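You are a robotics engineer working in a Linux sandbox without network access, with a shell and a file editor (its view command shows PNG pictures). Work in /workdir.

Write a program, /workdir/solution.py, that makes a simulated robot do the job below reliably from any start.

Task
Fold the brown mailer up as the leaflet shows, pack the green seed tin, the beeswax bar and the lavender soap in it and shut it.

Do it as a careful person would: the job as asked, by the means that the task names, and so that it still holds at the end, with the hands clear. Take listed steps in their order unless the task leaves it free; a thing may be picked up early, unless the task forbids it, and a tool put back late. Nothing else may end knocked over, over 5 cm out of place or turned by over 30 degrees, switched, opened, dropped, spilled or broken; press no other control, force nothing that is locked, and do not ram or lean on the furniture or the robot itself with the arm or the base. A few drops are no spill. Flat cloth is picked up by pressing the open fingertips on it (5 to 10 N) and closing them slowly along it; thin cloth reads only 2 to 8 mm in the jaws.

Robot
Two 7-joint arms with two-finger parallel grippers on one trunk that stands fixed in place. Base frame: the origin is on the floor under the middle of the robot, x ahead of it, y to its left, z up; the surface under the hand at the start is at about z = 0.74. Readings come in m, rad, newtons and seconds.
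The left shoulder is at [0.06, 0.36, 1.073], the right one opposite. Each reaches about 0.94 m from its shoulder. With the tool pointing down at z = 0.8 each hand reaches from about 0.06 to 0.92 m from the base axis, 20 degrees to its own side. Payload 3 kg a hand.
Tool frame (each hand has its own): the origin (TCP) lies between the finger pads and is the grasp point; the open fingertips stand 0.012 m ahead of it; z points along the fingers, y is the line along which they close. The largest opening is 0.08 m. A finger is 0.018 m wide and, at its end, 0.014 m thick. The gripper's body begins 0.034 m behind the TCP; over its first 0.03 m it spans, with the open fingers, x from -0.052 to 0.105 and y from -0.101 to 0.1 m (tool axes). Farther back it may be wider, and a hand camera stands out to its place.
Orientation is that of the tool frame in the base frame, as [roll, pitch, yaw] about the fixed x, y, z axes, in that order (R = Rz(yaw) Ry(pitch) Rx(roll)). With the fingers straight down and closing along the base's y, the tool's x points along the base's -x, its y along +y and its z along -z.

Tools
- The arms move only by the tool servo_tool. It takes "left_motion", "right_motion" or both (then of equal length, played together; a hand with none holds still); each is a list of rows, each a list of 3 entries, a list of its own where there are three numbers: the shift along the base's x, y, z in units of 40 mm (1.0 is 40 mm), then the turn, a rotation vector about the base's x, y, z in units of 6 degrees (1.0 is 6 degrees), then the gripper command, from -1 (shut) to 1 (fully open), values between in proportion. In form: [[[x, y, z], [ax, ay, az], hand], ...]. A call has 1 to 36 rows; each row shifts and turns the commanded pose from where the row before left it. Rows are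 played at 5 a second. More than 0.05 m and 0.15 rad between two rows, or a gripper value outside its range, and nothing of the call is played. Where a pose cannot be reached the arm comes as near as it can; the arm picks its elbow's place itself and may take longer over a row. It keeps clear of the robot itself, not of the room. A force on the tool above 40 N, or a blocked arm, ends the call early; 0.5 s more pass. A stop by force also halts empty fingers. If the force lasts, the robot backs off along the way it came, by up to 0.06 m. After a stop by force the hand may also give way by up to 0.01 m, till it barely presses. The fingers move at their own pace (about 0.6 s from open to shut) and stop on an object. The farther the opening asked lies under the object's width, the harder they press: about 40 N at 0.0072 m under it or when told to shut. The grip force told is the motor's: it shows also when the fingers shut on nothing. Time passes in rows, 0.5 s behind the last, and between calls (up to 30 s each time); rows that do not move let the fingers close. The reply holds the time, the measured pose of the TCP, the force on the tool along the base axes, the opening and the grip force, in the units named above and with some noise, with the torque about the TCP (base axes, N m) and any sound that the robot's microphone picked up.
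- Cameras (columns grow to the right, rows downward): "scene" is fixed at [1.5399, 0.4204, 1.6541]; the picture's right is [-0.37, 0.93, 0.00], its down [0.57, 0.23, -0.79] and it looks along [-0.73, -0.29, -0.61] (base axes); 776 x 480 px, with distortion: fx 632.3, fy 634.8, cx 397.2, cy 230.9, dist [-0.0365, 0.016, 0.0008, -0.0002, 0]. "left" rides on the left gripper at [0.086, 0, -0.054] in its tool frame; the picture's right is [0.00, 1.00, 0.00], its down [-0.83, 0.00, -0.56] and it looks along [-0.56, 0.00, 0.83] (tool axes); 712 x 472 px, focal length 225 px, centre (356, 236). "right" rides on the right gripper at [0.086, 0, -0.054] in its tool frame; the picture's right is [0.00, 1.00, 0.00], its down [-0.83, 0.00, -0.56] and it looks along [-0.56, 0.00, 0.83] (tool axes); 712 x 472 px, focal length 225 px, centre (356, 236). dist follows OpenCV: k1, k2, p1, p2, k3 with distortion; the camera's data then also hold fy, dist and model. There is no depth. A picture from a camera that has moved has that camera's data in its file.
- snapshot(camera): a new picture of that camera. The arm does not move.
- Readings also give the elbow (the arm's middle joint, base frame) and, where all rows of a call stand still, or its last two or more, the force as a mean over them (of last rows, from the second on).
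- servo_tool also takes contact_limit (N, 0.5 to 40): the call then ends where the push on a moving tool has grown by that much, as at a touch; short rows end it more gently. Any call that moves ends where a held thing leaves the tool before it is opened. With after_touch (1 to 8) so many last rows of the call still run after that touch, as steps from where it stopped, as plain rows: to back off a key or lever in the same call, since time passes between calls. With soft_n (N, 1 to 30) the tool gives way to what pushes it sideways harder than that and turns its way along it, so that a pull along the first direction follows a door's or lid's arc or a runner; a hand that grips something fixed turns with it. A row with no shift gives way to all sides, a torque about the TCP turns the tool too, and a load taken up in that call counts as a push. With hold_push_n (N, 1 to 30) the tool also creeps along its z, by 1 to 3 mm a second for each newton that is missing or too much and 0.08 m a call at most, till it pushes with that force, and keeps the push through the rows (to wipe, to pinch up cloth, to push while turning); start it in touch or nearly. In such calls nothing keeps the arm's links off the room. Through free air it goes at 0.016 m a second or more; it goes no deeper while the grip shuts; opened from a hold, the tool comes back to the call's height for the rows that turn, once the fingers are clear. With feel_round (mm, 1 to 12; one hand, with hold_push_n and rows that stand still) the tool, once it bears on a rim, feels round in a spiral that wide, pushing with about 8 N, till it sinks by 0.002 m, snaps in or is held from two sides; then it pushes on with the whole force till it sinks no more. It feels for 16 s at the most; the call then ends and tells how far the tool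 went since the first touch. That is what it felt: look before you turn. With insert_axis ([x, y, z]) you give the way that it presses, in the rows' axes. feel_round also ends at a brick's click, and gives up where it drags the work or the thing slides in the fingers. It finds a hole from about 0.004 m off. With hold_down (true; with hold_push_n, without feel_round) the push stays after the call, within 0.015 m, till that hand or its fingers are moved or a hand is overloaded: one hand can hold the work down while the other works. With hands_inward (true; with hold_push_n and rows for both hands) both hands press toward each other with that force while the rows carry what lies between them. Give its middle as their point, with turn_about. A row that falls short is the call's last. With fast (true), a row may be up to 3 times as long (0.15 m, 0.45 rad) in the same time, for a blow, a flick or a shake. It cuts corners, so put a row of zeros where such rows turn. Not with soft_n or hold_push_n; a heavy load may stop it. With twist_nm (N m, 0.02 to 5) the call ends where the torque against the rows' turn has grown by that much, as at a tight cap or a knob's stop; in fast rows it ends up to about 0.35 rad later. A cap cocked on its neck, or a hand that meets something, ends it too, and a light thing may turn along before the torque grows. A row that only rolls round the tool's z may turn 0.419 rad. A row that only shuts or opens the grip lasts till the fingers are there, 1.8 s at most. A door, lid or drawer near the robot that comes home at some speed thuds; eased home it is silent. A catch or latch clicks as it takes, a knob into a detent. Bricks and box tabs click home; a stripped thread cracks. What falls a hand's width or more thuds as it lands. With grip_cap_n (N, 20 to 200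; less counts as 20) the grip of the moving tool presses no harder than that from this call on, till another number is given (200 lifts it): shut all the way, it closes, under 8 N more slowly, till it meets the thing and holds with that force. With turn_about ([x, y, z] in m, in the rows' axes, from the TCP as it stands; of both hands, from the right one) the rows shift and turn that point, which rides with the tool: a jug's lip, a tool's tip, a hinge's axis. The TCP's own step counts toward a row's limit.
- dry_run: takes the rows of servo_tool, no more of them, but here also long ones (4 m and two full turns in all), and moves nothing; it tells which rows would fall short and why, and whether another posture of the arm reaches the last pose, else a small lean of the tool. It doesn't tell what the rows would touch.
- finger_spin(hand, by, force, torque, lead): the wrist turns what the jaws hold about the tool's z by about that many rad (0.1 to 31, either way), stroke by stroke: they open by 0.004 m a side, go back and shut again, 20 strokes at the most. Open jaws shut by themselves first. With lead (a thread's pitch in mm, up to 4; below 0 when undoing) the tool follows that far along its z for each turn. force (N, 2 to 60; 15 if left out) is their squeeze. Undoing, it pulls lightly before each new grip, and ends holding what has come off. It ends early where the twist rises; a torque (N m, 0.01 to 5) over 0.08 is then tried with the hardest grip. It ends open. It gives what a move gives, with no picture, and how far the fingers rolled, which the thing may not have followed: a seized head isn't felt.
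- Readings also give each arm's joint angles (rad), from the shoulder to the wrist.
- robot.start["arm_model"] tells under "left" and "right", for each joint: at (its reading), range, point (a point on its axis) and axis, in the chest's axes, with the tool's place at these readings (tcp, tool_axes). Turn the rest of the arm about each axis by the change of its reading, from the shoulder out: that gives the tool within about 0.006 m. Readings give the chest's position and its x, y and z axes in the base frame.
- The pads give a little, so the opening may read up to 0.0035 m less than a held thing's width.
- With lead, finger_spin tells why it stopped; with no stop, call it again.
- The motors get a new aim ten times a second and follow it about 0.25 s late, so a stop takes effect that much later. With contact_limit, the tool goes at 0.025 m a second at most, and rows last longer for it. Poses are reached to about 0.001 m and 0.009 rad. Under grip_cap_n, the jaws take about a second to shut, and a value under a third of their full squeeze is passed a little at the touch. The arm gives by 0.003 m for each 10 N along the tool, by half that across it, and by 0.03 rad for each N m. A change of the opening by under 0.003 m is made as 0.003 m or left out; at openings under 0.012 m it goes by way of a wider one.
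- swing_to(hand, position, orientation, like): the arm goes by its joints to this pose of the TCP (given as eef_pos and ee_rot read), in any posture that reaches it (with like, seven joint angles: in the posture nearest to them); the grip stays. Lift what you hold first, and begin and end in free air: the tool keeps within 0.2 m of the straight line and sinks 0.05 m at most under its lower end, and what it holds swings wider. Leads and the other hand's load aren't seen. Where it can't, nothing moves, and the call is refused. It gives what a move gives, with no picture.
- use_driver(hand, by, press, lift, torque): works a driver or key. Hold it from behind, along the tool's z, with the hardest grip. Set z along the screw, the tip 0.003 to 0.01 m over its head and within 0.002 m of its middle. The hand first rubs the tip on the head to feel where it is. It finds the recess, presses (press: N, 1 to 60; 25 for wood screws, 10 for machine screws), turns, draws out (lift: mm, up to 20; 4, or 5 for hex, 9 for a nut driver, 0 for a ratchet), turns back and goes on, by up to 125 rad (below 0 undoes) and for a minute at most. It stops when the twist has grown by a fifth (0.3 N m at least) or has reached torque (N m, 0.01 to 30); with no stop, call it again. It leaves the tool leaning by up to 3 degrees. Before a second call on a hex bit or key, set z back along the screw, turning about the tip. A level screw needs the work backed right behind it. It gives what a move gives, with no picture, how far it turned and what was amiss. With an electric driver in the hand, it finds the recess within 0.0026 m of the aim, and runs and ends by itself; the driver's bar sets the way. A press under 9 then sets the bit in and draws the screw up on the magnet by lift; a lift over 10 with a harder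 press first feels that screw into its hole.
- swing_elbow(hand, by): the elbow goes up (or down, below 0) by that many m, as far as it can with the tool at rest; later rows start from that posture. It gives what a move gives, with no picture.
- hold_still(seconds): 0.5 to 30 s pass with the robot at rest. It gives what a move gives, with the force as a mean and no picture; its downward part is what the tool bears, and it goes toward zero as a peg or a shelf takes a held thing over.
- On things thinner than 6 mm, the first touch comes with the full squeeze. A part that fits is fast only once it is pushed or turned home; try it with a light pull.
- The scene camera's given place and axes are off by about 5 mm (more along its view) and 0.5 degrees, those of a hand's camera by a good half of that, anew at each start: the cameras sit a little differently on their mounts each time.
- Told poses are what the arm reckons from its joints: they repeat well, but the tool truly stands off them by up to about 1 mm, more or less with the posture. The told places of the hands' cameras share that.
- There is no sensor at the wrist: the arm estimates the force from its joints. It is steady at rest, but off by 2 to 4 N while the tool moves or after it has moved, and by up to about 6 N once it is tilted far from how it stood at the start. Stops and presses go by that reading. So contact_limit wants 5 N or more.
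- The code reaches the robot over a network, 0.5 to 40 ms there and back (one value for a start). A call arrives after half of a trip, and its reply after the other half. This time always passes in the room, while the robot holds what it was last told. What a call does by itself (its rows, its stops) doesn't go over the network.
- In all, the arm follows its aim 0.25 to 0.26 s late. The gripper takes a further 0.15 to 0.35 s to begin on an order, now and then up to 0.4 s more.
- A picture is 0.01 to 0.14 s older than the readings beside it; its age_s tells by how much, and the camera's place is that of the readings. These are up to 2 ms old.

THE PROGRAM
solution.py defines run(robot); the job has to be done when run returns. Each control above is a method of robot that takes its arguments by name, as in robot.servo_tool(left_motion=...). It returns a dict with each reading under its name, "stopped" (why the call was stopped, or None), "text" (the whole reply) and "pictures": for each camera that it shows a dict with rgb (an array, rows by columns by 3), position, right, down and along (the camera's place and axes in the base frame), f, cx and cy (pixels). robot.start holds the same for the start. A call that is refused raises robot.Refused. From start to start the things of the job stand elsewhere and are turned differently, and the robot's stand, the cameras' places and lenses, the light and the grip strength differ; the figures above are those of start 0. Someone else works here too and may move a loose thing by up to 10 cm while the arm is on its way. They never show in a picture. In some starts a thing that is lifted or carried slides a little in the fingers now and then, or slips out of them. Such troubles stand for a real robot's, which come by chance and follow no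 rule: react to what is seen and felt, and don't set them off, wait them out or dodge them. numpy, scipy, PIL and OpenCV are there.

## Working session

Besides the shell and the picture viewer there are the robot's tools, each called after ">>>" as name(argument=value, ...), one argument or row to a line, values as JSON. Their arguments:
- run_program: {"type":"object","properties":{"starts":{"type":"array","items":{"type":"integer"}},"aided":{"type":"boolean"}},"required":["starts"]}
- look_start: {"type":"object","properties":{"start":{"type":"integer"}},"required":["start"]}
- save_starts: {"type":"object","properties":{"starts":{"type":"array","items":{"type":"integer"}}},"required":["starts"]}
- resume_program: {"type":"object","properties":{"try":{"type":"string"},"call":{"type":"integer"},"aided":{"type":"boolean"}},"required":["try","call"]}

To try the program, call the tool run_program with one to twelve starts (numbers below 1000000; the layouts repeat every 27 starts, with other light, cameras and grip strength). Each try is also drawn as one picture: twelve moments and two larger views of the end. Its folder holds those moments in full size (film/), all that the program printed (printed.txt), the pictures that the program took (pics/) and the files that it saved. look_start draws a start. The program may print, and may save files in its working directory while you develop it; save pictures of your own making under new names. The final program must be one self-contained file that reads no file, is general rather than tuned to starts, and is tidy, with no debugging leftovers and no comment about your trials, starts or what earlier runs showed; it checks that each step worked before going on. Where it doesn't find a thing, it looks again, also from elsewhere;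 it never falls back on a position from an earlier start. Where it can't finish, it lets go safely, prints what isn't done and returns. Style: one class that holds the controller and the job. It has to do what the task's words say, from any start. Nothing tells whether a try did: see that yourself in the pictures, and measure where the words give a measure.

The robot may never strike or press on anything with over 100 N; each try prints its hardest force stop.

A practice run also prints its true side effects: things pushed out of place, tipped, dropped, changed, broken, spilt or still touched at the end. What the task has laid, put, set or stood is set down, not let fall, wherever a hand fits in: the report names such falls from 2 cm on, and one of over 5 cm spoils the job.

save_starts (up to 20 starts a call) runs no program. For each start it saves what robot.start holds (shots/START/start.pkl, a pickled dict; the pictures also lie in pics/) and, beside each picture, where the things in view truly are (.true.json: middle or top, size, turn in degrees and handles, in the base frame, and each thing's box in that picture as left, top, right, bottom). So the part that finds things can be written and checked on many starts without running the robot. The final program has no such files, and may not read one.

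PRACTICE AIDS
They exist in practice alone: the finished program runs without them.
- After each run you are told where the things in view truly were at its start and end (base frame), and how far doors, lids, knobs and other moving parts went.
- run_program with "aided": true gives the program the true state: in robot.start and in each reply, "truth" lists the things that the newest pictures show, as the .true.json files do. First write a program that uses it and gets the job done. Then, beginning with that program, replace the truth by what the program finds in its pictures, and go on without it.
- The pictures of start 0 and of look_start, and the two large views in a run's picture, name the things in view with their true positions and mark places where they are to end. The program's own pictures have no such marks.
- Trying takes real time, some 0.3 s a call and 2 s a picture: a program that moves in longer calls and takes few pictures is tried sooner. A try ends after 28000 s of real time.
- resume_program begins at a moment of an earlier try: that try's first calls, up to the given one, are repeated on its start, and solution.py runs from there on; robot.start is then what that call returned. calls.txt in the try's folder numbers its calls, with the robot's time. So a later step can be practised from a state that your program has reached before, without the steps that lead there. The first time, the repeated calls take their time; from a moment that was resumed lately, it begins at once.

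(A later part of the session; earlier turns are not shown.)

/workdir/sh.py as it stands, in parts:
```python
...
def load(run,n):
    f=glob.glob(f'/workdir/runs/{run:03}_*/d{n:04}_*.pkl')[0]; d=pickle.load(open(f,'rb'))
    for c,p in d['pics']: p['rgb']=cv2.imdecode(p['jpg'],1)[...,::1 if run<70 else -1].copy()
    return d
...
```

```bash
cd /workdir && ls runs/102_start146/pics | grep png | awk -F_ '$1>=684 && $1<=740' | tr '\n' ' '; python3 - <<'E'
from PIL import Image, ImageDraw
import glob,json,numpy as np
d='runs/102_start146/pics/'
sc=sorted(int(f.split('/')[-1].split('_')[0]) for f in glob.glob(d+'*_scene.png'))
a=[n for n in sc if n<694][-1]; b=[n for n in sc if n>700][0]
names=[f'{a:03}_scene','694_left','696_left','700_left',f'{b:03}_scene','719_left']
im=Image.new('RGB',(1560,690))
for i,n in enumerate(names):
    p=Image.open(d+n+'.png').convert('RGB').resize((520,345)); ImageDraw.Draw(p).text((4,4),n,fill='yellow'); im.paste(p,(520*(i%3),345*(i//3)))
    j=json.load(open(d+n+'.json')); print(n,{k:np.round(j[k],2).tolist() for k in ('position','right','along') if k in j})
im.save('/tmp/s146.png')
E
```

```text
688_scene.png 689_left.png 690_right.png 694_left.png 696_left.png 697_scene.png 698_right.png 700_left.png 712_scene.png 713_left.png 714_right.png 719_left.png 729_scene.png 730_left.png 731_right.png 736_left.png 688_scene {'position': [1.07, 0.51, 1.45], 'right': [-0.64, 0.77, 0.0], 'along': [-0.55, -0.47, -0.69]}
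694_left {'position': [0.25, 0.0, 0.88], 'right': [1.0, 0.02, -0.0], 'along': [0.01, -0.63, -0.78]}
696_left {'position': [0.25, 0.0, 0.83], 'right': [1.0, 0.02, -0.0], 'along': [0.01, -0.63, -0.78]}
700_left {'position': [0.25, 0.0, 0.9], 'right': [1.0, 0.02, -0.0], 'along': [0.01, -0.63, -0.78]}
712_scene {'position': [1.07, 0.51, 1.45], 'right': [-0.64, 0.77, 0.0], 'along': [-0.55, -0.47, -0.69]}
719_left {'position': [0.25, -0.08, 0.87], 'right': [1.0, 0.05, 0.0], 'along': [0.04, -0.63, -0.77]}
```

View /tmp/s146.png

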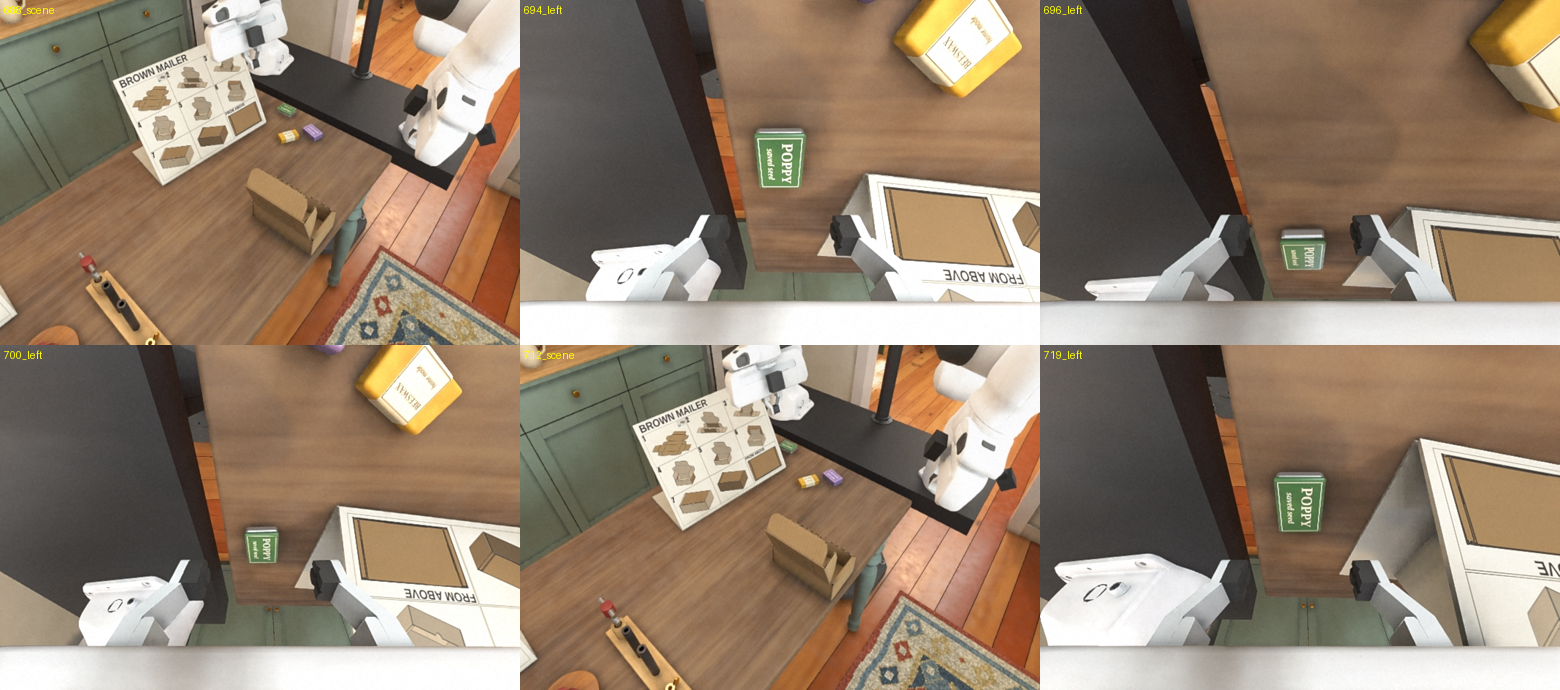

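```bash
cd /workdir && cmp solution.py bak/solution_101.py && echo same && wc -l solution.py src/*.py && ls && ls runs 2>/dev/null | tail -30
```

```text
same
  1920 solution.py
   153 src/a_head.py
   412 src/b_core.py
   236 src/c_see.py
   181 src/d_track.py
   230 src/e_goods.py
   638 src/f_fold.py
    70 src/g_main.py
  3840 total
__pycache__
arm.py
bak
build.sh
card.py
dbg.py
dbg2.py
dev_tail.py
ed.py
exp_all.py
exp_cling.py
exp_close.py
exp_close2.py
exp_ears.py
exp_pack.py
exp_side2.py
exp_sides.py
exp_tuck.py
exp_walls.py
exp_wings.py
geo.py
job.py
last.sh
lg.sh
lib.py
lk.sh
lock_tail.py
mall.sh
mkdev.sh
mkexp.sh
mklock.sh
mock.py
off.py
ov.py
pics
q.py
rect.py
rp.py
runs
sh.py
shots
sm.sh
solution.py
src
start0
t.py
t0.py
t1.py
t10.py
t11.py
t12.py
t2.py
t3.py
t4.py
t5.py
t6.py
t7.py
t8.py
t9.py
tab.py
tab2.py
x1.py
x2.py
099_start140
099_start205
099_start208
099_start211
100_start201
100_start211
101_start120
101_start121
101_start122
101_start123
101_start124
101_start125
101_start126
101_start127
101_start128
101_start129
101_start130
101_start142
102_start144
102_start145
102_start146
102_start158
102_start159
102_start160
102_start161
102_start162
102_start164
102_start166
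102_start167
102_start170
```

```bash
cd /workdir && sed -n 1,420p solution.py
```

```text
"""Fold a roll-end mailer from its flat blank, pack three goods in it and shut it.

Lengths are in mm and angles in degrees. World points use the base's x and y, with z counted from the
table. Mailer points lie about the middle of its floor: x along the creases of the front and back
walls, y toward the lid. A pose is the place of the fingertips, the tool's axes and, if given, the
opening of the jaws.
"""
import contextlib
import itertools
import re
from functools import partial

import cv2
import numpy as np
from scipy.linalg import block_diag
from scipy.optimize import least_squares
from scipy.spatial.transform import Rotation

HANDS = ("left", "right")
OTHER = {"left": "right", "right": "left"}
SIDE = {"left": 1, "right": -1}
TABLE = 740.0
TIP = 12.6
UP = np.array([0.0, 0.0, 1.0])

# The arms: modified Denavit-Hartenberg rows, the sense of each reading, and where they stand.
LINKS = ((0, 0, 0), (0, 0, -90), (0, 316, 90), (82.5, 0, 90), (-82.5, 384, -90), (0, 0, 90), (88, 0, 90))
SENSE = {"left": np.array([-1, 1, -1, -1, -1, -1, -1]), "right": np.array([1, 1, 1, -1, 1, -1, 1])}
SHOULDER = {"left": np.array([60, 360, 1073 - TABLE]), "right": np.array([60, -360, 1073 - TABLE])}
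WRIST = 207 + TIP
LENS = np.array([86, 0, -54 - TIP])  # a hand's camera about its fingertips
STIFFNESS = 2.6  # newtons for each mm by which a hand is held off its aim
ARM = 17  # of an arm's spheres, so many cover its links and the rest its hand

# The leaflet's width, depth and height, and the height reckoned for anything else in the way.
LEAFLET = (420, 153, 265)
CLUTTER = 130

# The goods' length, width and height; which chroma differs from the table's, by how much, and from what height up.
GOODS = {
    "green seed tin": ((61, 43, 17), 0, -0.24, 10),
    "lavender soap": ((62, 40, 18), 1, -0.27, 0),
    "beeswax bar": ((66, 34, 17), 1, 0.27, 0),
}
ROUNDING = 3  # the radius of their edges

# In the order of packing: the side of the mailer, and the x at which each is let go and comes to rest.
PLACES = {"green seed tin": (1, 30, 46), "beeswax bar": (-1, -33, -50.5), "lavender soap": (0, -4.5, -4.5)}

# The point about which the flat blank needs least room to turn.
PIVOT = np.array([0.0, 37.0, 3.0])

# Outlines that have to stay clear: of the finished box, with the side flaps out, and with all flaps out.
BOX = [(x, y, z) for x in (-96, 0, 96) for y, z in ((-55, 0), (55, 0), (125, 200))]
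FLAPS = BOX + [(x, y, 0) for x in (-217, -150, 150, 217) for y in (-50, 0, 50)]
BLANK = FLAPS + [(x, y, 0) for x in (-135, -70, 0, 70, 135) for y in (-109, 120, 190, 260)]

# The orthophoto of the table: its cell size and the world place of every cell.
CELL = 4.0
GRID = np.stack(np.meshgrid(np.arange(100, 1150, CELL), np.arange(-650, 850, CELL), indexing="ij"), -1)
PLANE = np.dstack([GRID, np.zeros(GRID.shape[:2])])


def sin(degrees):
    return np.sin(np.radians(degrees))


def cos(degrees):
    return np.cos(np.radians(degrees))


def wrap(degrees):
    return (degrees + 180) % 360 - 180


def bearing(vector):
    return np.degrees(np.arctan2(vector[1], vector[0]))


def turn(x=0.0, y=0.0, z=0.0):
    """The matrix of a rotation vector."""
    return cv2.Rodrigues(np.radians([x, y, z], dtype=float))[0]


def turn_between(start, end):
    """The rotation vector that takes one set of axes to another."""
    return Rotation.from_matrix(end @ start.T).as_rotvec(degrees=True)


def down(camera, lean_y=0.0, lean_x=0.0):
    """Tool axes with the fingers down, the camera toward a bearing and the wrist leaning to +y and +x."""
    c, s = cos(camera), sin(camera)
    return turn(y=lean_x) @ turn(x=-lean_y) @ np.array([[c, s, 0], [s, -c, 0], [0, 0, -1.0]])


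def raised(pose, height):
    return (pose[0] + height * UP, *pose[1:])


def sides_of(outline):
    """The sides of a convex outline: start, way along, way out and length."""
    corners = np.c_[outline, np.zeros(len(outline))]
    for start, end in zip(corners, np.roll(corners, -1, 0)):
        length = np.linalg.norm(end - start)
        out = np.cross(end - start, UP) / length
        yield start, (end - start) / length, out * np.sign(out @ (start - corners.mean(0))), length


def rim_of(outline):
    """Points along both faces of a panel's rim, points a millimetre farther along, and points just beside the rim."""
    rim = []
    for (start, along, out, length), face in itertools.product(sides_of(outline), (0, 3)):
        count = int(length / 18) + 1
        for point in start + np.outer(np.arange(count) + 0.5, along) * length / count:
            rim.append((point + face * UP, point + face * UP + along, point + np.clip(face, 0.1, 2.9) * UP + 0.8 * out))
    return np.swapaxes(rim, 0, 1)


def cut_panels():
    """The blank's panels, parents first: name -> (parent, point on the crease, way out of it, outline)."""
    def across(half):
        return half + [(-x, y) for x, y in half[::-1]]

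    def along(half):
        return half + [(x, -y) for x, y in half[::-1]]

    panels = {
        "floor": (None, None, None, across([(93.3, -51.5), (93.3, 51.5)])),
        "front": ("floor", (0, -51.5), (0, -1), across([(90, -51.5), (90, -108.7)])),
        "back": ("floor", (0, 51.5), (0, 1), across([(90, 51.5), (90, 109.5)])),
        "lid": ("back", (0, 109.5), (0, 1), across([(82, 109.5), (82, 209.1)])),
        "tuck": ("lid", (0, 209.1), (0, 1), across([(81, 209.1), (81, 235), (74, 252), (58, 260.5)])),
    }
    ear = [(90, 54.2), (133, 54.2), (137, 58.2), (137, 90.8), (112, 104.9), (90, 106.5)]
    wing = [(82, 112.5), (90, 114), (98, 117), (106, 123), (114, 131), (123, 143), (130.5, 155), (130.5, 187), (82, 202)]
    for side in (1, -1):
        for name, parent, outline in (
                ("front ear", "front", [(x, -y) for x, y in ear]),
                ("back ear", "back", ear),
                ("outer", "floor", along([(93.3, 52.7), (151.3, 52.7)])),
                ("top", ("outer", side), along([(151.3, 48.5), (158.2, 48.5)])),
                ("inner", ("top", side), along([(158.2, 48.5), (214.6, 45.6)])),
                ("wing", "lid", wing)):
            outline = [(side * x, y) for x, y in outline]
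            panels[name, side] = (parent, (outline[0][0], 0), (side, 0), outline)
    return panels


PANELS = cut_panels()
CREASES = list(PANELS)[1:]
RIMS = {name: rim_of(panel[3]) for name, panel in PANELS.items()}
BOUNDS = {name: np.array([(*out[:2], out @ start) for start, _, out, _ in sides_of(panel[3])]) for name, panel in PANELS.items()}


class MailerJob:
    def __init__(self, robot):
        self.robot = robot
        self.reply = robot.start
        self.limits = np.array(robot.start["arm_model"]["left"]["range"]).T
        self.aim = {hand: self.pose(hand) for hand in HANDS}
        self.gap = {hand: self.opening(hand) for hand in HANDS}
        self.mounts = {camera: np.zeros(6) for camera in ("scene",) + HANDS}
        self.wood = {camera: np.zeros(3) for camera in self.mounts}
        self.state = np.zeros(3 + len(CREASES))
        self.goods = {}
        self.stowed = set()
        self.locked = set()
        self.balked = set()
        self.clicks = 0
        self.held = self.pressing = self.latest = self.work_place = self.certainty = None
        self.leaflet = self.support = self.bare = self.siding = None
        self.clutter = np.full(GRID.shape[:2], np.inf)

    # ------------------------------------------------------------------ readings

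    def heed(self, reply):
        """Count the clicks that the robot has heard, and keep the readings of a reply that has any."""
        self.clicks += bool(re.search("heard:.*click", reply["text"]))
        if "left_eef_pos" in reply:
            self.reply = reply
        return reply

    def pose(self, hand):
        axes = Rotation.from_euler("xyz", self.reply[hand + "_ee_rot"]).as_matrix()
        return np.array(self.reply[hand + "_eef_pos"]) * 1000 - TABLE * UP + TIP * axes[:, 2], axes

    def joints(self, hand):
        return np.array(self.reply[hand + "_joint angles"])

    def opening(self, hand):
        return self.reply[hand + "_finger_gap"] * 1000

    @property
    def centre(self):
        return np.array([*self.state[:2], 0.0])

    @property
    def yaw(self):
        return self.state[2]

    def angle(self, crease):
        return self.state[3 + CREASES.index(crease)]

    def expect(self, angles):
        for crease, angle in angles.items():
            self.state[3 + CREASES.index(crease)] = angle

    def world(self, pose):
        """A pose given about the mailer, in the world."""
        spin = turn(z=self.yaw)
        return (self.centre + spin @ pose[0], spin @ pose[1], *pose[2:])

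    def local(self, point):
        return (point - self.centre) @ turn(z=self.yaw)

    def footprint(self, *place):
        """The cells that the flat blank covers, as it lies or at another place and turn."""
        return self.stencil([panel[3] for panel in PANELS.values()], *place or (self.centre, self.yaw))

    def folded(self):
        """For each panel, the turn and shift that take it from the flat blank to its place in the world."""
        places = {"floor": (turn(z=self.yaw), self.centre)}
        for crease, angle in zip(CREASES, self.state[3:]):
            parent, point, way, _ = PANELS[crease]
            spin, shift = places[parent]
            fold, point = turn(way[1] * angle, -way[0] * angle), np.array([*point, 1.5])
            places[crease] = spin @ fold, shift + spin @ (point - fold @ point)
        return places

    def rims(self):
        return np.hstack([RIMS[name] @ spin.T + shift for name, (spin, shift) in self.folded().items()])

    def card_points(self):
        """World points along the rims of all panels."""
        return np.vstack([RIMS[name][0, RIMS[name][0, :, 2] > 0] @ spin.T + shift for name, (spin, shift) in self.folded().items()])

    # ------------------------------------------------------------------ the arms' shape

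    @staticmethod
    def chain(hand, joints):
        """The frames of the seven links and of the fingertips."""
        frame = np.eye(4)
        frame[:3, 3] = SHOULDER[hand]
        frames = []
        for (a, d, twist), angle in zip(LINKS, SENSE[hand] * joints + (0, 0, 0, 0, 0, np.pi, 0)):
            c, s, ct, st = np.cos(angle), np.sin(angle), 1 - abs(twist) / 90, twist / 90
            frame = frame @ [[c, -s, 0, a], [s * ct, c * ct, -st, -st * d], [s * st, c * st, ct, ct * d], [0, 0, 0, 1]]
            frames.append(frame)
        return np.array(frames + [frame @ [[-1, 0, 0, 0], [0, -1, 0, 0], [0, 0, 1, WRIST], [0, 0, 0, 1]]])

    @staticmethod
    def hand_spheres(gap=0.0):
        """Spheres (x, y, z, radius) about the fingertips that cover fingers, gripper, camera and wrist."""
        body = [(0, y, z, 22) for y in np.linspace(-80, 80, 7) for z in (-68, -100)]
        fingers = [(0, side * (gap / 2 + radius * 0.85), z, radius)
                   for side in (-1, 1) for z, radius in ((-8, 8), (-21, 10), (-36, 13))]
        camera = [(95, 0, -80, 21), (60, 0, -98, 12), (-42, -8, -62, 11), (-42, 8, -62, 11), (-42, 0, -82, 13)]
        return np.array(body + fingers + camera + [(0, 0, z, 45) for z in (-150, -190, -230, -265)])

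    def hand_at(self, tip, axes, gap=0.0):
        balls = self.hand_spheres(gap)
        return np.c_[tip + balls[:, :3] @ axes.T, balls[:, 3]]

    def spheres(self, hand, joints, gap=0.0):
        """World spheres that cover a whole arm; the left arm is the right one's mirror image."""
        side = 1 if hand == "right" else -1
        frames = self.chain(hand, joints)
        links = {
            2: [(0, 0, z, 62) for z in (-220, -165, -110, -50)],
            3: [(0, 0, z, 62) for z in (-60, 0, 60)],
            4: [(0, 0, z, 60) for z in (-310, -260, -210)] + [(0, side * 78, z, 35) for z in (-200, -150, -100, -50)]
               + [(0, side * 75, 0, 52)],
            5: [(0, 0, 0, 52), (45, 20, 0, 52)],
            7: self.hand_spheres(gap),
        }
        return np.vstack([np.c_[np.array(balls)[:, :3] @ frames[link, :3, :3].T + frames[link, :3, 3], np.array(balls)[:, 3]]
                          for link, balls in links.items()])

    def solve(self, hand, pose, joints, rounds=40):
        """Joints that reach a pose by least steps, as the robot's own controller takes them, and the miss."""
        for _ in range(rounds):
            frames = self.chain(hand, joints)
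            tip = frames[7, :3, 3]
            error = np.r_[pose[0] - tip, 3.5 * turn_between(frames[7, :3, :3], pose[1])]
            miss = np.linalg.norm(error)
            if miss < 0.5:
                break
            axes = frames[:7, :3, 2] * SENSE[hand][:, None]
            rates = np.c_[np.cross(axes, tip - frames[:7, :3, 3]), 200 * axes].T
            step = rates.T @ np.linalg.solve(rates @ rates.T + 100 * np.eye(6), error * min(1, 80 / miss))
            joints = np.clip(joints + step, *self.limits)
        return joints, miss

    @staticmethod
    def spare_reach(hand, tips, axes):
        """How much farther from the shoulder the wrist could be with the fingertips at these places."""
        wrist = tips - WRIST * axes[:, 2] - SHOULDER[hand]
        along = wrist @ axes[:, 2]
        across = np.linalg.norm(wrist - along[..., None] * axes[:, 2], axis=-1)
        return 719 - np.hypot(along, across - 88)

    def room(self, points, but=()):
        """How far world points are from the leaflet, the clutter and the loose goods."""
        room = np.maximum(self.at(self.clutter, points), points[..., 2] - CLUTTER)
        if self.leaflet:
            width, depth, height = LEAFLET
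            x, y, z = np.moveaxis((points - self.leaflet[0]) @ turn(z=self.leaflet[1]), -1, 0)
            face = (z * depth - y * height) / np.hypot(depth, height)
            room = np.minimum(room, np.max([np.abs(x) - width / 2, face, z - height, y - depth - 50], 0))
        for name, (centre, yaw) in self.goods.items():
            if name not in (*but, self.held):
                beyond = np.abs((points - centre) @ turn(z=yaw)) - np.multiply(GOODS[name][0], (0.5, 0.5, 1))
                room = np.minimum(room, np.linalg.norm(beyond.clip(0), axis=-1))
        return room

    def hand_room(self, tips, axes, gap=0.0, but=()):
        """The room round a hand with its fingertips at each of these places."""
        balls = self.hand_spheres(gap)
        return (self.room(np.asarray(tips)[..., None, :] + balls[:, :3] @ axes.T, but) - balls[:, 3]).min(-1)

    @staticmethod
    def apart(these, those):
        """For each of these spheres, its distance from the nearest of those."""
        return (np.linalg.norm(these[:, None, :3] - those[:, :3], axis=2) - those[:, 3]).min(1) - these[:, 3]

    def fixtures(self, hand):
        """Spheres over both shoulders' columns, the other shoulder and the mailer."""
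        columns = [(*SHOULDER[side][:2], z, 70) for side in HANDS for z in (20, 100, 180)] + [(*SHOULDER[OTHER[hand]], 90)]
        card = self.card_points()
        return np.vstack([columns, np.c_[card, np.full(len(card), 4)]])

    def surroundings(self, hand):
        other = OTHER[hand]
        return np.vstack([self.spheres(other, self.joints(other), self.gap[other]), self.fixtures(hand)])

    def clearance(self, balls, around):
        """How far an arm, beyond its shoulder, is from anything else, and its forearm from folding onto it."""
        others = np.minimum(self.apart(balls, around), np.minimum(self.room(balls[:, :3]), balls[:, 2]) - balls[:, 3])
        return min(others[2:].min(), 2 * (self.apart(balls[10:15], balls[:3]).min() - 48))

    @staticmethod
    def narrow(room):
        return max(0, 50 - room) ** 2 / 10

    def follow(self, hand, joints, way, around):
        """What it costs to servo through poses from these joints, and the arm's spheres at each of them."""
        path, misses = [], []
        for pose in way:
            joints, miss = self.solve(hand, pose, joints, 15)
            path.append(joints)
            misses.append(miss)
        path, shapes = np.array(path), np.array([self.spheres(hand, joints, self.gap[hand]) for joints in path])
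        cramped = max(0, 28 - 100 * np.abs(path[:, None] - self.limits).min())
        inward, stretch = max(0, -path[:, 2].min()), max(0, 1.05 - path[:, 3].min())
        room = min(self.clearance(balls[:ARM], around) for balls in shapes)
        return 30 * max(misses) + cramped ** 2 / 8 + 80 * inward ** 2 + 500 * stretch ** 2 + self.narrow(room), shapes

    def postures(self, hand, way, around):
        """Postures in which to begin a way, the plainest first: cost, joints and the spheres along the way."""
        heading = np.radians(bearing(way[0][0] - SHOULDER[hand])) * SENSE[hand][0]
        middle = self.limits[:, 6].mean()
        for wrist, swivel in itertools.product((0, 2, -2), (0, 0.7, -0.7, 1.4)):
            seed = np.array([heading - 0.8 * swivel, 0.3 + 0.4 * abs(swivel), swivel, 1.9, wrist, 0.9, 0])
            seed[6] = np.radians(bearing(way[0][1][:, 0] @ self.chain(hand, seed)[7, :3, :3])) * SENSE[hand][6]
            seed[6] = np.clip((seed[6] - middle + np.pi) % (2 * np.pi) - np.pi + middle, *self.limits[:, 6])
            joints, _ = self.solve(hand, way[0], seed)
            cost, shapes = self.follow(hand, joints, way, around)
            cost += 8 * abs(swivel) + 3 * abs(wrist) + np.abs(joints - self.joints(hand)).max()
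            yield cost, joints, shapes

    def effort(self, hand, way):
        """The cost of a way in its best posture, with the other arm out of the way."""
        return min(option[0] for option in self.postures(hand, way, self.fixtures(hand)))

    def posture(self, hand, way, partner=()):
        """The cost and the joints of the best posture for a way that leaves room for the other hand's coming one."""
        other = OTHER[hand]
        partners = list(self.postures(other, partner, self.fixtures(other))) if partner else []
        options = []
        for cost, joints, mine in self.postures(hand, way, self.fixtures(hand) if partner else self.surroundings(hand)):
            cost += min([more + self.narrow(min(self.apart(np.vstack(these[:, :ARM]), np.vstack(those)).min()
                                                for these, those in ((mine, theirs), (theirs, mine))))
                         for more, _, theirs in partners], default=0)
            options.append((cost, joints))
            if cost < 8:
                break
        return min(options, key=lambda option: option[0])

    # ------------------------------------------------------------------ moving

    def move(self, left=(), right=(), step=30.0, sweep=7.0, retries=2, **options):
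        """Servo through world poses, both hands in time. Returns why the robot stopped early, if it did."""
        ways = {hand: way for hand, way in zip(HANDS, (left, right)) if len(way)}
        rows, heading = {hand: [] for hand in ways}, []
        for index in range(max(map(len, ways.values()))):
            legs = {}
            for hand, way in ways.items():
                (was, were), (tip, axes, *gap) = self.aim[hand], way[min(index, len(way) - 1)]
                legs[hand] = tip - was - TIP * (axes - were)[:, 2], turn_between(were, axes)
                self.aim[hand], self.gap[hand] = (np.array(tip, float), axes), gap[0] if gap else self.gap[hand]
            size = max(max(np.linalg.norm(shift) / step, np.linalg.norm(spin) / sweep) for shift, spin in legs.values())
            count = int(size + 0.999) or 1
            heading += [index] * count
            for hand, (shift, spin) in legs.items():
                jaws = min(self.gap[hand] / 40 - 1, 1)
                rows[hand] += [[(shift / count / 40).tolist(), (spin / count / 6).tolist(), jaws]] * count
        for first in range(0, len(heading), 36):
            self.heed(self.robot.servo_tool(**{hand + "_motion": rows[hand][first:first + 36] for hand in rows}, **options))
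            stop, aims = self.reply["stopped"], dict(self.aim)
            if not stop and "out of reach" in self.reply["text"]:
                self.aim.update({hand: self.pose(hand) for hand in ways})
                if max(np.linalg.norm(self.aim[hand][0] - aims[hand][0]) for hand in ways) > 6:
                    raise ValueError("a pose is out of reach")
                break
            if not stop:
                continue
            touched = "as much as was asked" in stop or "left the tool" in stop
            self.aim.update({hand: self.pose(hand) for hand in (ways if touched else HANDS)})
            if touched:
                return stop
```

```bash
cd /workdir && sed -n 420,566p solution.py && cat src/e_goods.py && cat src/g_main.py
```

```text
                return stop
            # A jolt on a hand that only keeps the card in place is no reason to give the move up.
            anchors = [hand for hand in HANDS if hand == self.pressing or hand not in ways and aims[hand][0][2] < 60]
            snagged = re.search(r"row (\d+) \((\w+) hand\)", stop)
            if not snagged or snagged[2] not in anchors or not retries:
                raise RuntimeError(stop)
            if snagged[2] not in ways:
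                self.go(snagged[2], aims[snagged[2]], step=4, retries=0)
            index = heading[min(first + int(snagged[1]), len(heading)) - 1]
            return self.move(left[index:] or left[-1:], right[index:] or right[-1:], step, sweep, retries - 1, **options)
        for hand in ways:
            if np.linalg.norm(self.pose(hand)[0] - self.aim[hand][0]) > 16:
                raise RuntimeError(f"the {hand} hand is held back")
        return None

    def go(self, hand, *way, **options):
        return self.move(**{hand: way}, **options)

    def work(self, hand, *way, **options):
        """Servo through poses given about the mailer."""
        return self.go(hand, *map(self.world, way), **options)

    def shift(self, hand, by=(0, 0, 0), back=0.0, **options):
        """Move a hand by a world vector and back along its fingers."""
        tip, axes = self.aim[hand]
        return self.go(hand, (tip + by - back * axes[:, 2], axes), **options)

    def rise(self, hand, height):
        """Go straight up, or as far up as the arm can."""
            return self.shift(hand, height * UP, step=18)

    def grip(self, hand, gap, force=200):
        self.go(hand, (*self.aim[hand], gap), grip_cap_n=force)

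    def wait(self, seconds):
        if self.heed(self.robot.hold_still(seconds=seconds))["stopped"]:
            raise RuntimeError(self.reply["stopped"])

    def press(self, hand, force, axes=None):
        """Press the fingertips straight down on flat card, by aiming so far under it that the arm gives."""
        tip, were = self.aim[hand]
        self.pressing = hand
        for _ in range(2):
            level = min(self.pose(hand)[0][2], 5.5)
            self.go(hand, (np.array([*tip[:2], level - force / STIFFNESS]), were if axes is None else axes), step=4, sweep=3)
        if self.pose(hand)[0][2] > 10:
            raise RuntimeError(f"the {hand} hand is not pressing on flat card")

    def lift_off(self, height):
        """Raise the hand that presses on the card."""
        tip, axes = self.aim[self.pressing]
        self.go(self.pressing, (np.array([*tip[:2], 10]), axes), (np.array([*tip[:2], 10 + height]), axes), step=12)
        self.pressing = None

    def let_go(self, hand, gap=30, back=50):
        """Open and draw back; shutting the jaws there tells whether the card has clung to a finger."""
        tip, axes = self.aim[hand]
        for _ in range(4):
            self.grip(hand, gap)
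            self.go(hand, *[(tip - distance * axes[:, 2], axes) for distance in (4, 10, 18, 28, back)], step=16)
            self.grip(hand, 0, 20)
            if self.opening(hand) < 1.2:
                return
            self.go(hand, (tip, axes), step=8, contact_limit=8)
        raise RuntimeError(f"the card clings to the {hand} hand")

    def routes(self, hand, way, partner=()):
        """Free swings to the first of these world poses, in the posture that suits them all: both ends, and the joints."""
        around = self.surroundings(hand)
        goal = self.posture(hand, way, partner)[1]

        def room_at(joints):
            return self.clearance(self.spheres(hand, joints, self.gap[hand]), around)

        def climb(pose, joints, height):
            path, strain, rise = [joints], 0, max(0, height - pose[0][2])
            for _ in range(int(rise / 20)):
                joints, miss = self.solve(hand, raised(pose, 20), joints)
                if miss > 1:
                    break
                strain = max(strain, np.abs(joints - path[-1]).max() - 0.14)
                pose = raised(pose, 20)
                path.append(joints)
            return pose[:2], path[-1], path[:0:-2], strain

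        least, others = min(0, room_at(self.joints(hand))), []
        for heights in ((0, 0), (150, 0), (150, 150), (260, 0), (0, 260), (260, 260), (350, 350), (450, 450)):
            ends, (start, end), climbs, strains = zip(*map(climb, (self.aim[hand], way[0]), (self.joints(hand), goal), heights))
            swing = np.linspace(start, end, 14)[1:-1]
            room = min(map(room_at, itertools.chain(swing, *climbs)))
            tips, line = np.array([self.chain(hand, joints)[7, :3, 3] for joints in swing]), np.linspace(ends[0][0], ends[1][0], 20)
            if tips[:, 2].min() < line[:, 2].min() - 35 or np.linalg.norm(tips[:, None] - line, axis=2).min(1).max() > 180:
                room = min(room, line[:, 2].min() - 50 - LEAFLET[2])  # the robot will find a way of its own
            if room >= 25 and not any(strains):
                yield ends, end
            elif room >= least:
                others.append((100 * sum(strains) - min(room, 25), ends, end))
        yield from (route[1:] for route in sorted(others, key=lambda route: route[0]))

    def travel(self, hand, *way, partner=(), yielding=False):
        """Swing to the first of these world poses. Where no way is free, the arm unfolds, or the other one yields if it is idle."""
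        for (start, (tip, axes)), joints in self.routes(hand, way, partner):
            self.latest = hand
            try:
                if np.linalg.norm(start[0] - self.aim[hand][0]) > 1:
                    self.go(hand, start, step=40)
                position = ((tip - TIP * axes[:, 2] + TABLE * UP) / 1000).tolist()
                orientation = Rotation.from_matrix(axes).as_euler("xyz").tolist()
                self.heed(self.robot.swing_to(hand=hand, position=position, orientation=orientation, like=joints.tolist()))
            except (ValueError, self.robot.Refused):
                continue
            if self.reply["stopped"]:
                raise RuntimeError(self.reply["stopped"])
            self.aim[hand] = self.pose(hand)
            if np.linalg.norm(tip - way[0][0]) > 1 or way[0][2:] not in ((), (self.gap[hand],)):
                self.go(hand, way[0], step=40)
            return
        other, outward = OTHER[hand], (self.aim[hand][0] - SHOULDER[hand]) * (1, 1, 0)
        if np.linalg.norm(outward) < 320:
            self.shift(hand, outward * (360 / np.linalg.norm(outward) - 1))
        elif yielding or self.aim[other][0][2] < 200:
            raise RuntimeError(f"no free way for the {hand} hand")
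        else:
            self.travel(other, (np.array([420, 480 * SIDE[other], 400]), down(110 * SIDE[other])), yielding=True)
            yielding = True
        self.travel(hand, *way, partner=partner, yielding=yielding)

    def come(self, hand, *way, partner=()):
        """Travel to the first of these poses about the mailer."""
        self.travel(hand, *map(self.world, way), partner=[self.world(pose) for pose in partner])

    def make_way(self, hand, *places):
        """Take the other hand well out of the way of this one's work, which may lead to these places."""
        other = OTHER[hand]
        self.park(other, least=max([350, *(SIDE[other] * place[1] + 230 for place in places)]))

    def park(self, *hands, least=-np.inf):
        """Take hands up and aside, with their cameras on the mailer."""
        for hand in sorted(hands, key=lambda hand: (self.aim[hand][0][2] > 300, -self.aim[hand][0][2])):
            side = SIDE[hand]
            y = side * max(side * self.centre[1] + 200, least)
            tip, axes = np.array([np.clip(self.centre[0] - 60, 440, 520), y, 315]), down(110 * side, 18 * side)
            if np.linalg.norm(tip - self.aim[hand][0]) > 40 or np.linalg.norm(turn_between(self.aim[hand][1], axes)) > 10:
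                self.travel(hand, (tip, axes))

    # ------------------------------------------------------------------ pictures
    # ------------------------------------------------------------------ choosing where to work

    def stations(self, poses, outline, yaw, near, but=(), stay=0, swivels=(0, -10, 10)):
        """Places and turns of the mailer, close to these, at which the hands can take their poses; the best first.

        The poses (by hand) and the outline, which has to stay clear, are given about the mailer.
        """
        steps = np.arange(-240, 241, 12)
        places = near + np.array([(x, y, 0) for x in steps for y in steps])
        places = places[self.at(self.support, places) > 45]
        options = []
        for turned in yaw + np.array(swivels):
            spin = turn(z=turned)
            fit = np.minimum(self.room(places[:, None] + np.array(outline) @ spin.T, but).min(1) / 20, 1)
            for hand, way in poses.items():
                for tip, axes, *gap in way:
                    tips, axes = places + spin @ tip, spin @ axes
                    outward = np.linalg.norm((tips - SHOULDER[hand])[:, :2], axis=1)
                    reach = np.minimum(self.spare_reach(hand, tips, axes), outward - 300)
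                    fit = np.min([fit, reach / 25, self.hand_room(tips, axes, *gap, but=but) / 16,
                                  self.at(self.support, tips) / 25 + (tip[2] > 7)], 0)
            score = 100 * fit + self.at(self.support, places).clip(0, 120) / 2.5
            score -= np.linalg.norm((places - near) * (2, 1, 0), axis=1) / 8 + abs(turned - yaw) / 1.5
            score += stay * (turned == yaw) * (places == near).all(1)
            options += zip(score, places, itertools.repeat(turned))
        return sorted(options, key=lambda option: -option[0])

    def first_free(self, stations):
        """The best of these places and turns, given that the card must not shove anything on its way there."""
        card, best = self.local(self.card_points()), (-np.inf,)
        for score, place, yaw in stations:
            if score < best[0]:
                break
            shift, by = place - self.centre, wrap(yaw - self.yaw)
            room = min(self.room(self.centre + t * shift + card @ turn(z=self.yaw + t * by).T).min()
                       for t in np.linspace(0.15, 1, 8))
            best = max(best, (score - 10 * max(0, 10 - room), place, yaw), key=lambda option: option[0])
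        return best[1:]

    # ------------------------------------------------------------------ the goods

    def grips(self, name, leans, place=None):
        """Ways to take one of the goods, as it lies or at another place: cost, hand, world pose and the width in the jaws."""
        centre, yaw = place or self.goods[name]
        size = GOODS[name][0]
        card = self.card_points()
        card = np.c_[card, np.zeros(len(card))][card[:, 2] > 8]
        options = []
        for quarter, lean, skew, inset in itertools.product(range(4), leans, (0, -12, 12, -24, 24), (0, 9, 16)):
            width, span = size[1 - quarter % 2], size[quarter % 2]
            gap = min(80, width + 22 + abs(skew) / 2)
            if lean > 0 and (quarter % 2 or skew or inset) or quarter % 2 and (abs(skew) > 12 or inset > span / 2 - 7):
                continue
            spin = turn(z=yaw + 90 * quarter)
            axes = spin @ turn(z=skew) @ down(0, 0, lean)
            tip = centre + spin @ (-inset, 0, 6.4 + 4.5 * sin(abs(lean))) + 5 * axes[:, 2] * (1, 1, 0)
            from_card = self.apart(self.hand_at(tip, axes, gap), card).min() if len(card) else np.inf
            room = min(self.hand_room(tip, axes, gap, but=[name]), from_card)
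            blind = len(card) and not self.seen_from(tip + axes @ LENS, centre + [size[2] * UP])[0]
            cost = 0.3 * abs(lean) + 0.6 * abs(skew) + inset + 8 * (quarter % 2) + 3 * max(0, 12 - room) + 40 * blind
            for hand in HANDS:
                spare = self.spare_reach(hand, tip, axes)
                across = max(0, -SIDE[hand] * centre[1]) / 20
                options.append((cost + across + max(0, 25 - spare) ** 2 / 12, hand, (tip, axes, gap), width))
        return sorted(options, key=lambda option: option[0])

    def pick(self, name, leans, then=()):
        """Take one of the goods with a hand that can then take these poses about the mailer. Returns the hand and its hold."""
        later = dict.fromkeys(HANDS, 0)
        for _ in range(5):
            if then:
                self.stand_off(name, dict.fromkeys(HANDS, then))
                later = {hand: self.effort(hand, [self.world(pose) for pose in then]) for hand in HANDS}
            grips = self.grips(name, leans)
            options = [(cost + (later[hand] + self.effort(hand, [raised(pose, 70), pose])) / 3, hand, pose, width)
                       for side in HANDS for cost, hand, pose, width in [grip for grip in grips if grip[1] == side][:4]]
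            _, hand, (tip, axes, gap), width = min(options, key=lambda option: option[0])
            centre, yaw = self.goods[name]
            hold = (tip - centre) @ turn(z=yaw), turn(z=-yaw) @ axes, gap

            def pose():
                centre, yaw = self.goods[name]
                return centre + turn(z=yaw) @ hold[0], turn(z=yaw) @ hold[1], gap

            self.make_way(hand)
            self.travel(hand, raised(pose(), 70), pose())
            if self.look_at_good(name, hand) > 25:
                continue
            self.go(hand, raised(pose(), 24), step=15)
            if self.look_at_good(name, hand) < 6 and not self.go(hand, pose(), step=6, contact_limit=8) \
                    and self.look_at_good(name, hand) < 6:
                self.grip(hand, 0, 20)
                self.shift(hand, 12 * UP, step=6)
                if abs(self.opening(hand) - width + 1) < 4.5:
                    self.held = name
                    return hand, hold
                self.shift(hand, -12 * UP, step=6, contact_limit=6)
                self.grip(hand, gap)
            self.rise(hand, 70)
            self.look_at_good(name, hand)
        raise RuntimeError(f"could not take hold of the {name}")

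    def still_held(self, hand, stop):
        """Check after a move that the jaws have not lost what they carry."""
        if self.opening(hand) < 25:
            raise RuntimeError(f"the {self.held} slipped out of the jaws")
        if stop:
            raise RuntimeError(stop)

    def set_down(self, hand):
        """Lower what a hand holds till it rests, let it go and rise."""
        tip, axes = self.aim[hand]
        lowest = np.array([*tip[:2], 4 + 4.5 * np.hypot(*axes[:2, 2])])
        for _ in range(3):
            if not self.go(hand, (lowest, axes), step=4, contact_limit=6) or self.pose(hand)[0][2] < lowest[2] + 8:
                break
        self.grip(hand, self.opening(hand) + 16)
        self.rise(hand, 60)

    def awkward(self, name, place=None):
        """What it costs to take one of the goods in the way that it is packed."""
        return self.grips(name, (5,), place)[0][0]

    def in_the_way(self):
        return [name for name, (centre, _) in self.goods.items()
                if name not in self.stowed and (self.at(self.siding, centre) < 30 or self.awkward(name) > 45)]

    def clear_table(self):
        """Move the goods out of the way of the work; one that lies far off is drawn nearer first, if that helps."""
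        for _ in range(2 * len(GOODS)):
            if not self.in_the_way():
                break
            name = min(self.in_the_way(), key=lambda name: np.linalg.norm(self.goods[name][0]))
            hand, hold = self.pick(name, (0, -15, -28, -36, -42))
            lean, options = np.degrees(np.arccos(min(1, -hold[1][2, 2]))), []
            for rank, spot in enumerate(self.spots(hand, lean)):
                options += [(cost + 6 * rank, *more) for cost, *more in self.carries(hand, hold, spot)]
                if min(option[0] for option in options) < 40:
                    break
            _, way, place = min(options, key=lambda option: option[0])
            self.still_held(hand, self.go(hand, *way[:-1], raised(way[-1], 10), step=25))
            self.set_down(hand)
            if lean < 10 or np.linalg.norm(place[0] - self.goods[name][0]) < 20:
                self.stowed.add(name)
            self.goods[name], self.held = place, None
            self.look_at_good(name, hand)
        self.review()

    def spots(self, hand, lean):
        """Free places for what a hand holds, the best first: beside the work and then, for a leaning hand, on the way there."""
        others = [np.linalg.norm(PLANE - centre, axis=2) - 84 for name, (centre, _) in self.goods.items() if name != self.held]
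        reach, away = np.linalg.norm(GRID - SHOULDER[hand][:2], axis=2), np.linalg.norm(PLANE - self.work_place[0], axis=2)
        free = np.min([self.support - 38, self.room(PLANE, GOODS) - 90, *others], 0)
        beside = np.min([free, self.siding - 40, reach - 330 - 9 * lean, 740 - reach, 420 - away], 0)
        beside = beside.clip(None, 4) - (reach + 2 * away) / 300
        nearer = np.minimum(free, 690 - reach).clip(None, 4) - np.linalg.norm(PLANE - self.goods[self.held][0], axis=2) / 100
        for score in [beside] * 4 + [nearer] * 2:
            if score is beside and lean > 10 and score.max() < -5 or score is nearer and lean < 10:
                continue
            spot = PLANE[np.unravel_index(score.argmax(), score.shape)]
            yield spot + 3 * self.at(self.footprint(), spot) * UP
            score[np.linalg.norm(PLANE - spot, axis=2) < 60] = -np.inf

    def carries(self, hand, hold, spot):
        """Ways to carry what a hand holds low over the table to a spot: cost, poses, and how it then lies."""
        centre, yaw = self.goods[self.held]
        around = self.surroundings(hand)
        bend = (self.work_place[0] - (centre + spot) / 2) * (np.linalg.norm(spot - centre) > 250)
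        for by in sorted(range(-180, 181, 30), key=abs):
            way = []
            for t, rise in [(t, 36) for t in np.linspace(0, 1, 10)] + [(1, 0), (1, 60)]:
                spin = turn(z=yaw + by * np.clip(2 * t - 0.2, 0, 1))
                way.append((centre + (spot - centre) * t + 2 * t * (1 - t) * bend + spin @ hold[0] + rise * UP, spin @ hold[1]))
            legs = [(np.linspace(start, end, 6), axes) for (start, _), (end, axes) in zip(way, way[1:])]
            room = min(min(self.hand_room(tips, axes, hold[2] - 10).min(), self.room(tips).min() - 30) for tips, axes in legs[1:])
            cost = abs(by) / 15 + min(self.awkward(self.held, (spot, yaw + by)), 80)
            cost += 1000 - room if room < 8 else self.follow(hand, self.joints(hand), way, around)[0]
            yield cost, way[:-1], (spot, yaw + by)
            if cost < 15:
                return

    def pack(self, name):
        """Put one of the goods in the mailer, unless it lies there; from then on it is part of it."""
        def inside():
            return (np.abs(self.local(self.goods[name][0])[:2]) < (75, 40)).all()

        if not inside():
            self.put_in(name)
        if inside():
            del self.goods[name]

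    def stand_off(self, name, poses):
        """Carry the mailer away from one of the goods where its walls would be in the way of the gripper or its camera."""
        def distance(place, yaw):
            offset = (self.goods[name][0] - place) @ turn(z=yaw)
            return np.linalg.norm((np.abs(offset[:2] - (0, 20)) - (96, 75)).clip(0))

        if distance(self.centre, self.yaw) < 105:
            stations = self.stations(poses, BOX, self.yaw, self.centre)
            stations = [(score, *place) for score, *place in stations if score > 50 and distance(*place) > 118]
            if stations:
                self.carry(*self.first_free(stations))
                self.review()

    def put_in(self, name):
        """Set one of the goods down in the mailer and slide it to its place, clear of the next one."""
        side, release, rest = PLACES[name]
        width = GOODS[name][0][1]
        axes = down(-90, -5)
        over, low = (np.array([release, -4.0, 100]), axes), (np.array([release, 1, 17 if side else 22.5]), axes)
        start, end = (release - side * (width / 2 + 22), rest - side * (width / 2 + 12))
        slide = [(np.array([x, 1, 17]), axes) for x in (start, end, end - side * 8)]
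        out = [(np.array([0, y, z]), axes) for y, z in ((-4, 70), (-4, 120), (-34, 150))]
        hand, _ = self.pick(name, (5,), [over, low, *slide[:2], *out[1:]])
        self.still_held(hand, self.rise(hand, 70))
        self.come(hand, (np.array([release, -45.0, 105]), axes), over, low, *slide[:2], out[-1])
        self.look()
        self.still_held(hand, self.work(hand, over, raised(low, 20), step=15))
        self.work(hand, low, step=5, contact_limit=8)
        self.grip(hand, width + 7)
        self.work(hand, raised(low, 15), step=5)
        if side:
            self.work(hand, raised(slide[0], 15), step=10)
            self.grip(hand, 0)
            self.work(hand, *slide, step=5)
        self.work(hand, *out[:2], step=20)
        self.goods[name], self.held = (self.centre + turn(z=self.yaw) @ (rest, 0, 3), self.yaw + 90), None
        self.look_at_good(name, hand)
        self.shift(hand, turn(z=self.yaw) @ (out[2][0] - out[1][0]))

    def survey(self):
        """Find the blank, the leaflet and the goods, and calibrate the cameras on the blank."""
        self.move(*[[raised(self.aim[hand], max(0, 330 - self.aim[hand][0][2]))] for hand in HANDS], step=40)
        views = self.snap("scene", *HANDS)
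        for apart in (0, 260, 380):
            if apart:
                views += self.look_from(480, 0, apart, 135)
            if self.find_blank(views):
                break
        else:
            raise RuntimeError("the blank is not to be seen")
        x, y, _ = self.world((PIVOT, np.eye(3)))[0]
        views += self.look_from(max(x - 190, 380), y, 190, 135) + self.look_from(min(x + 50, 660), y, 190, 45)
        self.calibrate(views)
        covered = self.map_table(views)
        self.goods = {name: self.seek_good(name, views) for name in GOODS}
        self.map_clutter(covered)
        self.plan_work()

    def recover(self, creases):
        """After a mishap, put down what is held, get both hands clear, the one that came last first, and look afresh."""
        if self.reply["stopped"]:
            self.aim = {hand: self.pose(hand) for hand in HANDS}
        self.pressing = None
        self.move(*[[self.pose(hand)] for hand in HANDS], step=4)
        self.wait(1)
        low = sorted((hand for hand in HANDS if self.aim[hand][0][2] < 200), key=lambda hand: hand != self.latest)
        for hand in low:
                if self.held and self.opening(hand) > 25 and self.gap[hand] == 0:
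                    self.set_down(hand)
                else:
                    self.let_go(hand, max(self.gap[hand], self.opening(hand) + 16 * (self.opening(hand) > 1)), 80)
        if self.siding is None:
            return
        for hand in low:
            self.rise(hand, 130)
        self.review(*creases)
        if self.held:
            self.goods[self.held], self.held = self.seek_good(self.held, self.snap("scene", *HANDS)), None

    @staticmethod
    def tried(name, action):
        try:
            action()
        except Exception as trouble:
            print(f"{name}: {trouble}")
            return False
        return True

    def attempt(self, name, work, done, creases):
        """Do a step until it is seen to be done; whatever goes wrong, get clear before the next try."""
        for _ in range(8):
            if not any(self.tried(name, action) for action in [work] + [partial(self.recover, creases)] * 4):
                return False
            if done():
                return True
        return False

    def run(self):
        steps = list(self.steps())
        for index, step in enumerate(steps):
            if not self.attempt(*step):
                print("Not done: " + ", ".join(name for name, *_ in steps[index:]))
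                return
        print("The mailer is folded, packed and shut.")


def run(robot):
    MailerJob(robot).run()
```

```bash
cd /workdir && cat runs/102_start146/printed.txt | cut -c1-260 | head -60; ls runs/102_start146; wc -l runs/102_start146/calls.txt; grep -n -i "stop" runs/102_start146/calls.txt | cut -c1-300 | head -40
```

```text
making room: the green seed tin slipped out of the jaws
packing the green seed tin: stopped in row 9 (left hand): the force on the tool passed its limit at 40 N (the readings are from after the stop); the commanded pose is now the measured one
packing the green seed tin: stopped in row 2 (left hand): the force on the tool passed its limit at 40 N (the readings are from after the stop); the commanded pose is now the measured one
packing the green seed tin: stopped in row 2 (left hand): the force on the tool passed its limit at 40 N (the readings are from after the stop); the commanded pose is now the measured one
packing the green seed tin: stopped in row 3 (left hand): the force on the tool passed its limit at 40 N (the readings are from after the stop); the commanded pose is now the measured one
packing the green seed tin: stopped in row 4 (left hand): the force on the tool passed its limit at 40 N (the readings are from after the stop); the commanded pose is now the measured one
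packing the green seed tin: stopped in row 4 (left hand): the force on the tool passed its limit at 40 N (the readings are from after the stop); the commanded pose is now the measured one
packing the green seed tin: stopped in row 4 (left hand): the force on the tool passed its limit at 40 N (the readings are from after the stop); the commanded pose is now the measured one
The mailer is folded, packed and shut.
calls.txt
film
film.png
pics
printed.txt
solution.py
915 runs/102_start146/calls.txt
```

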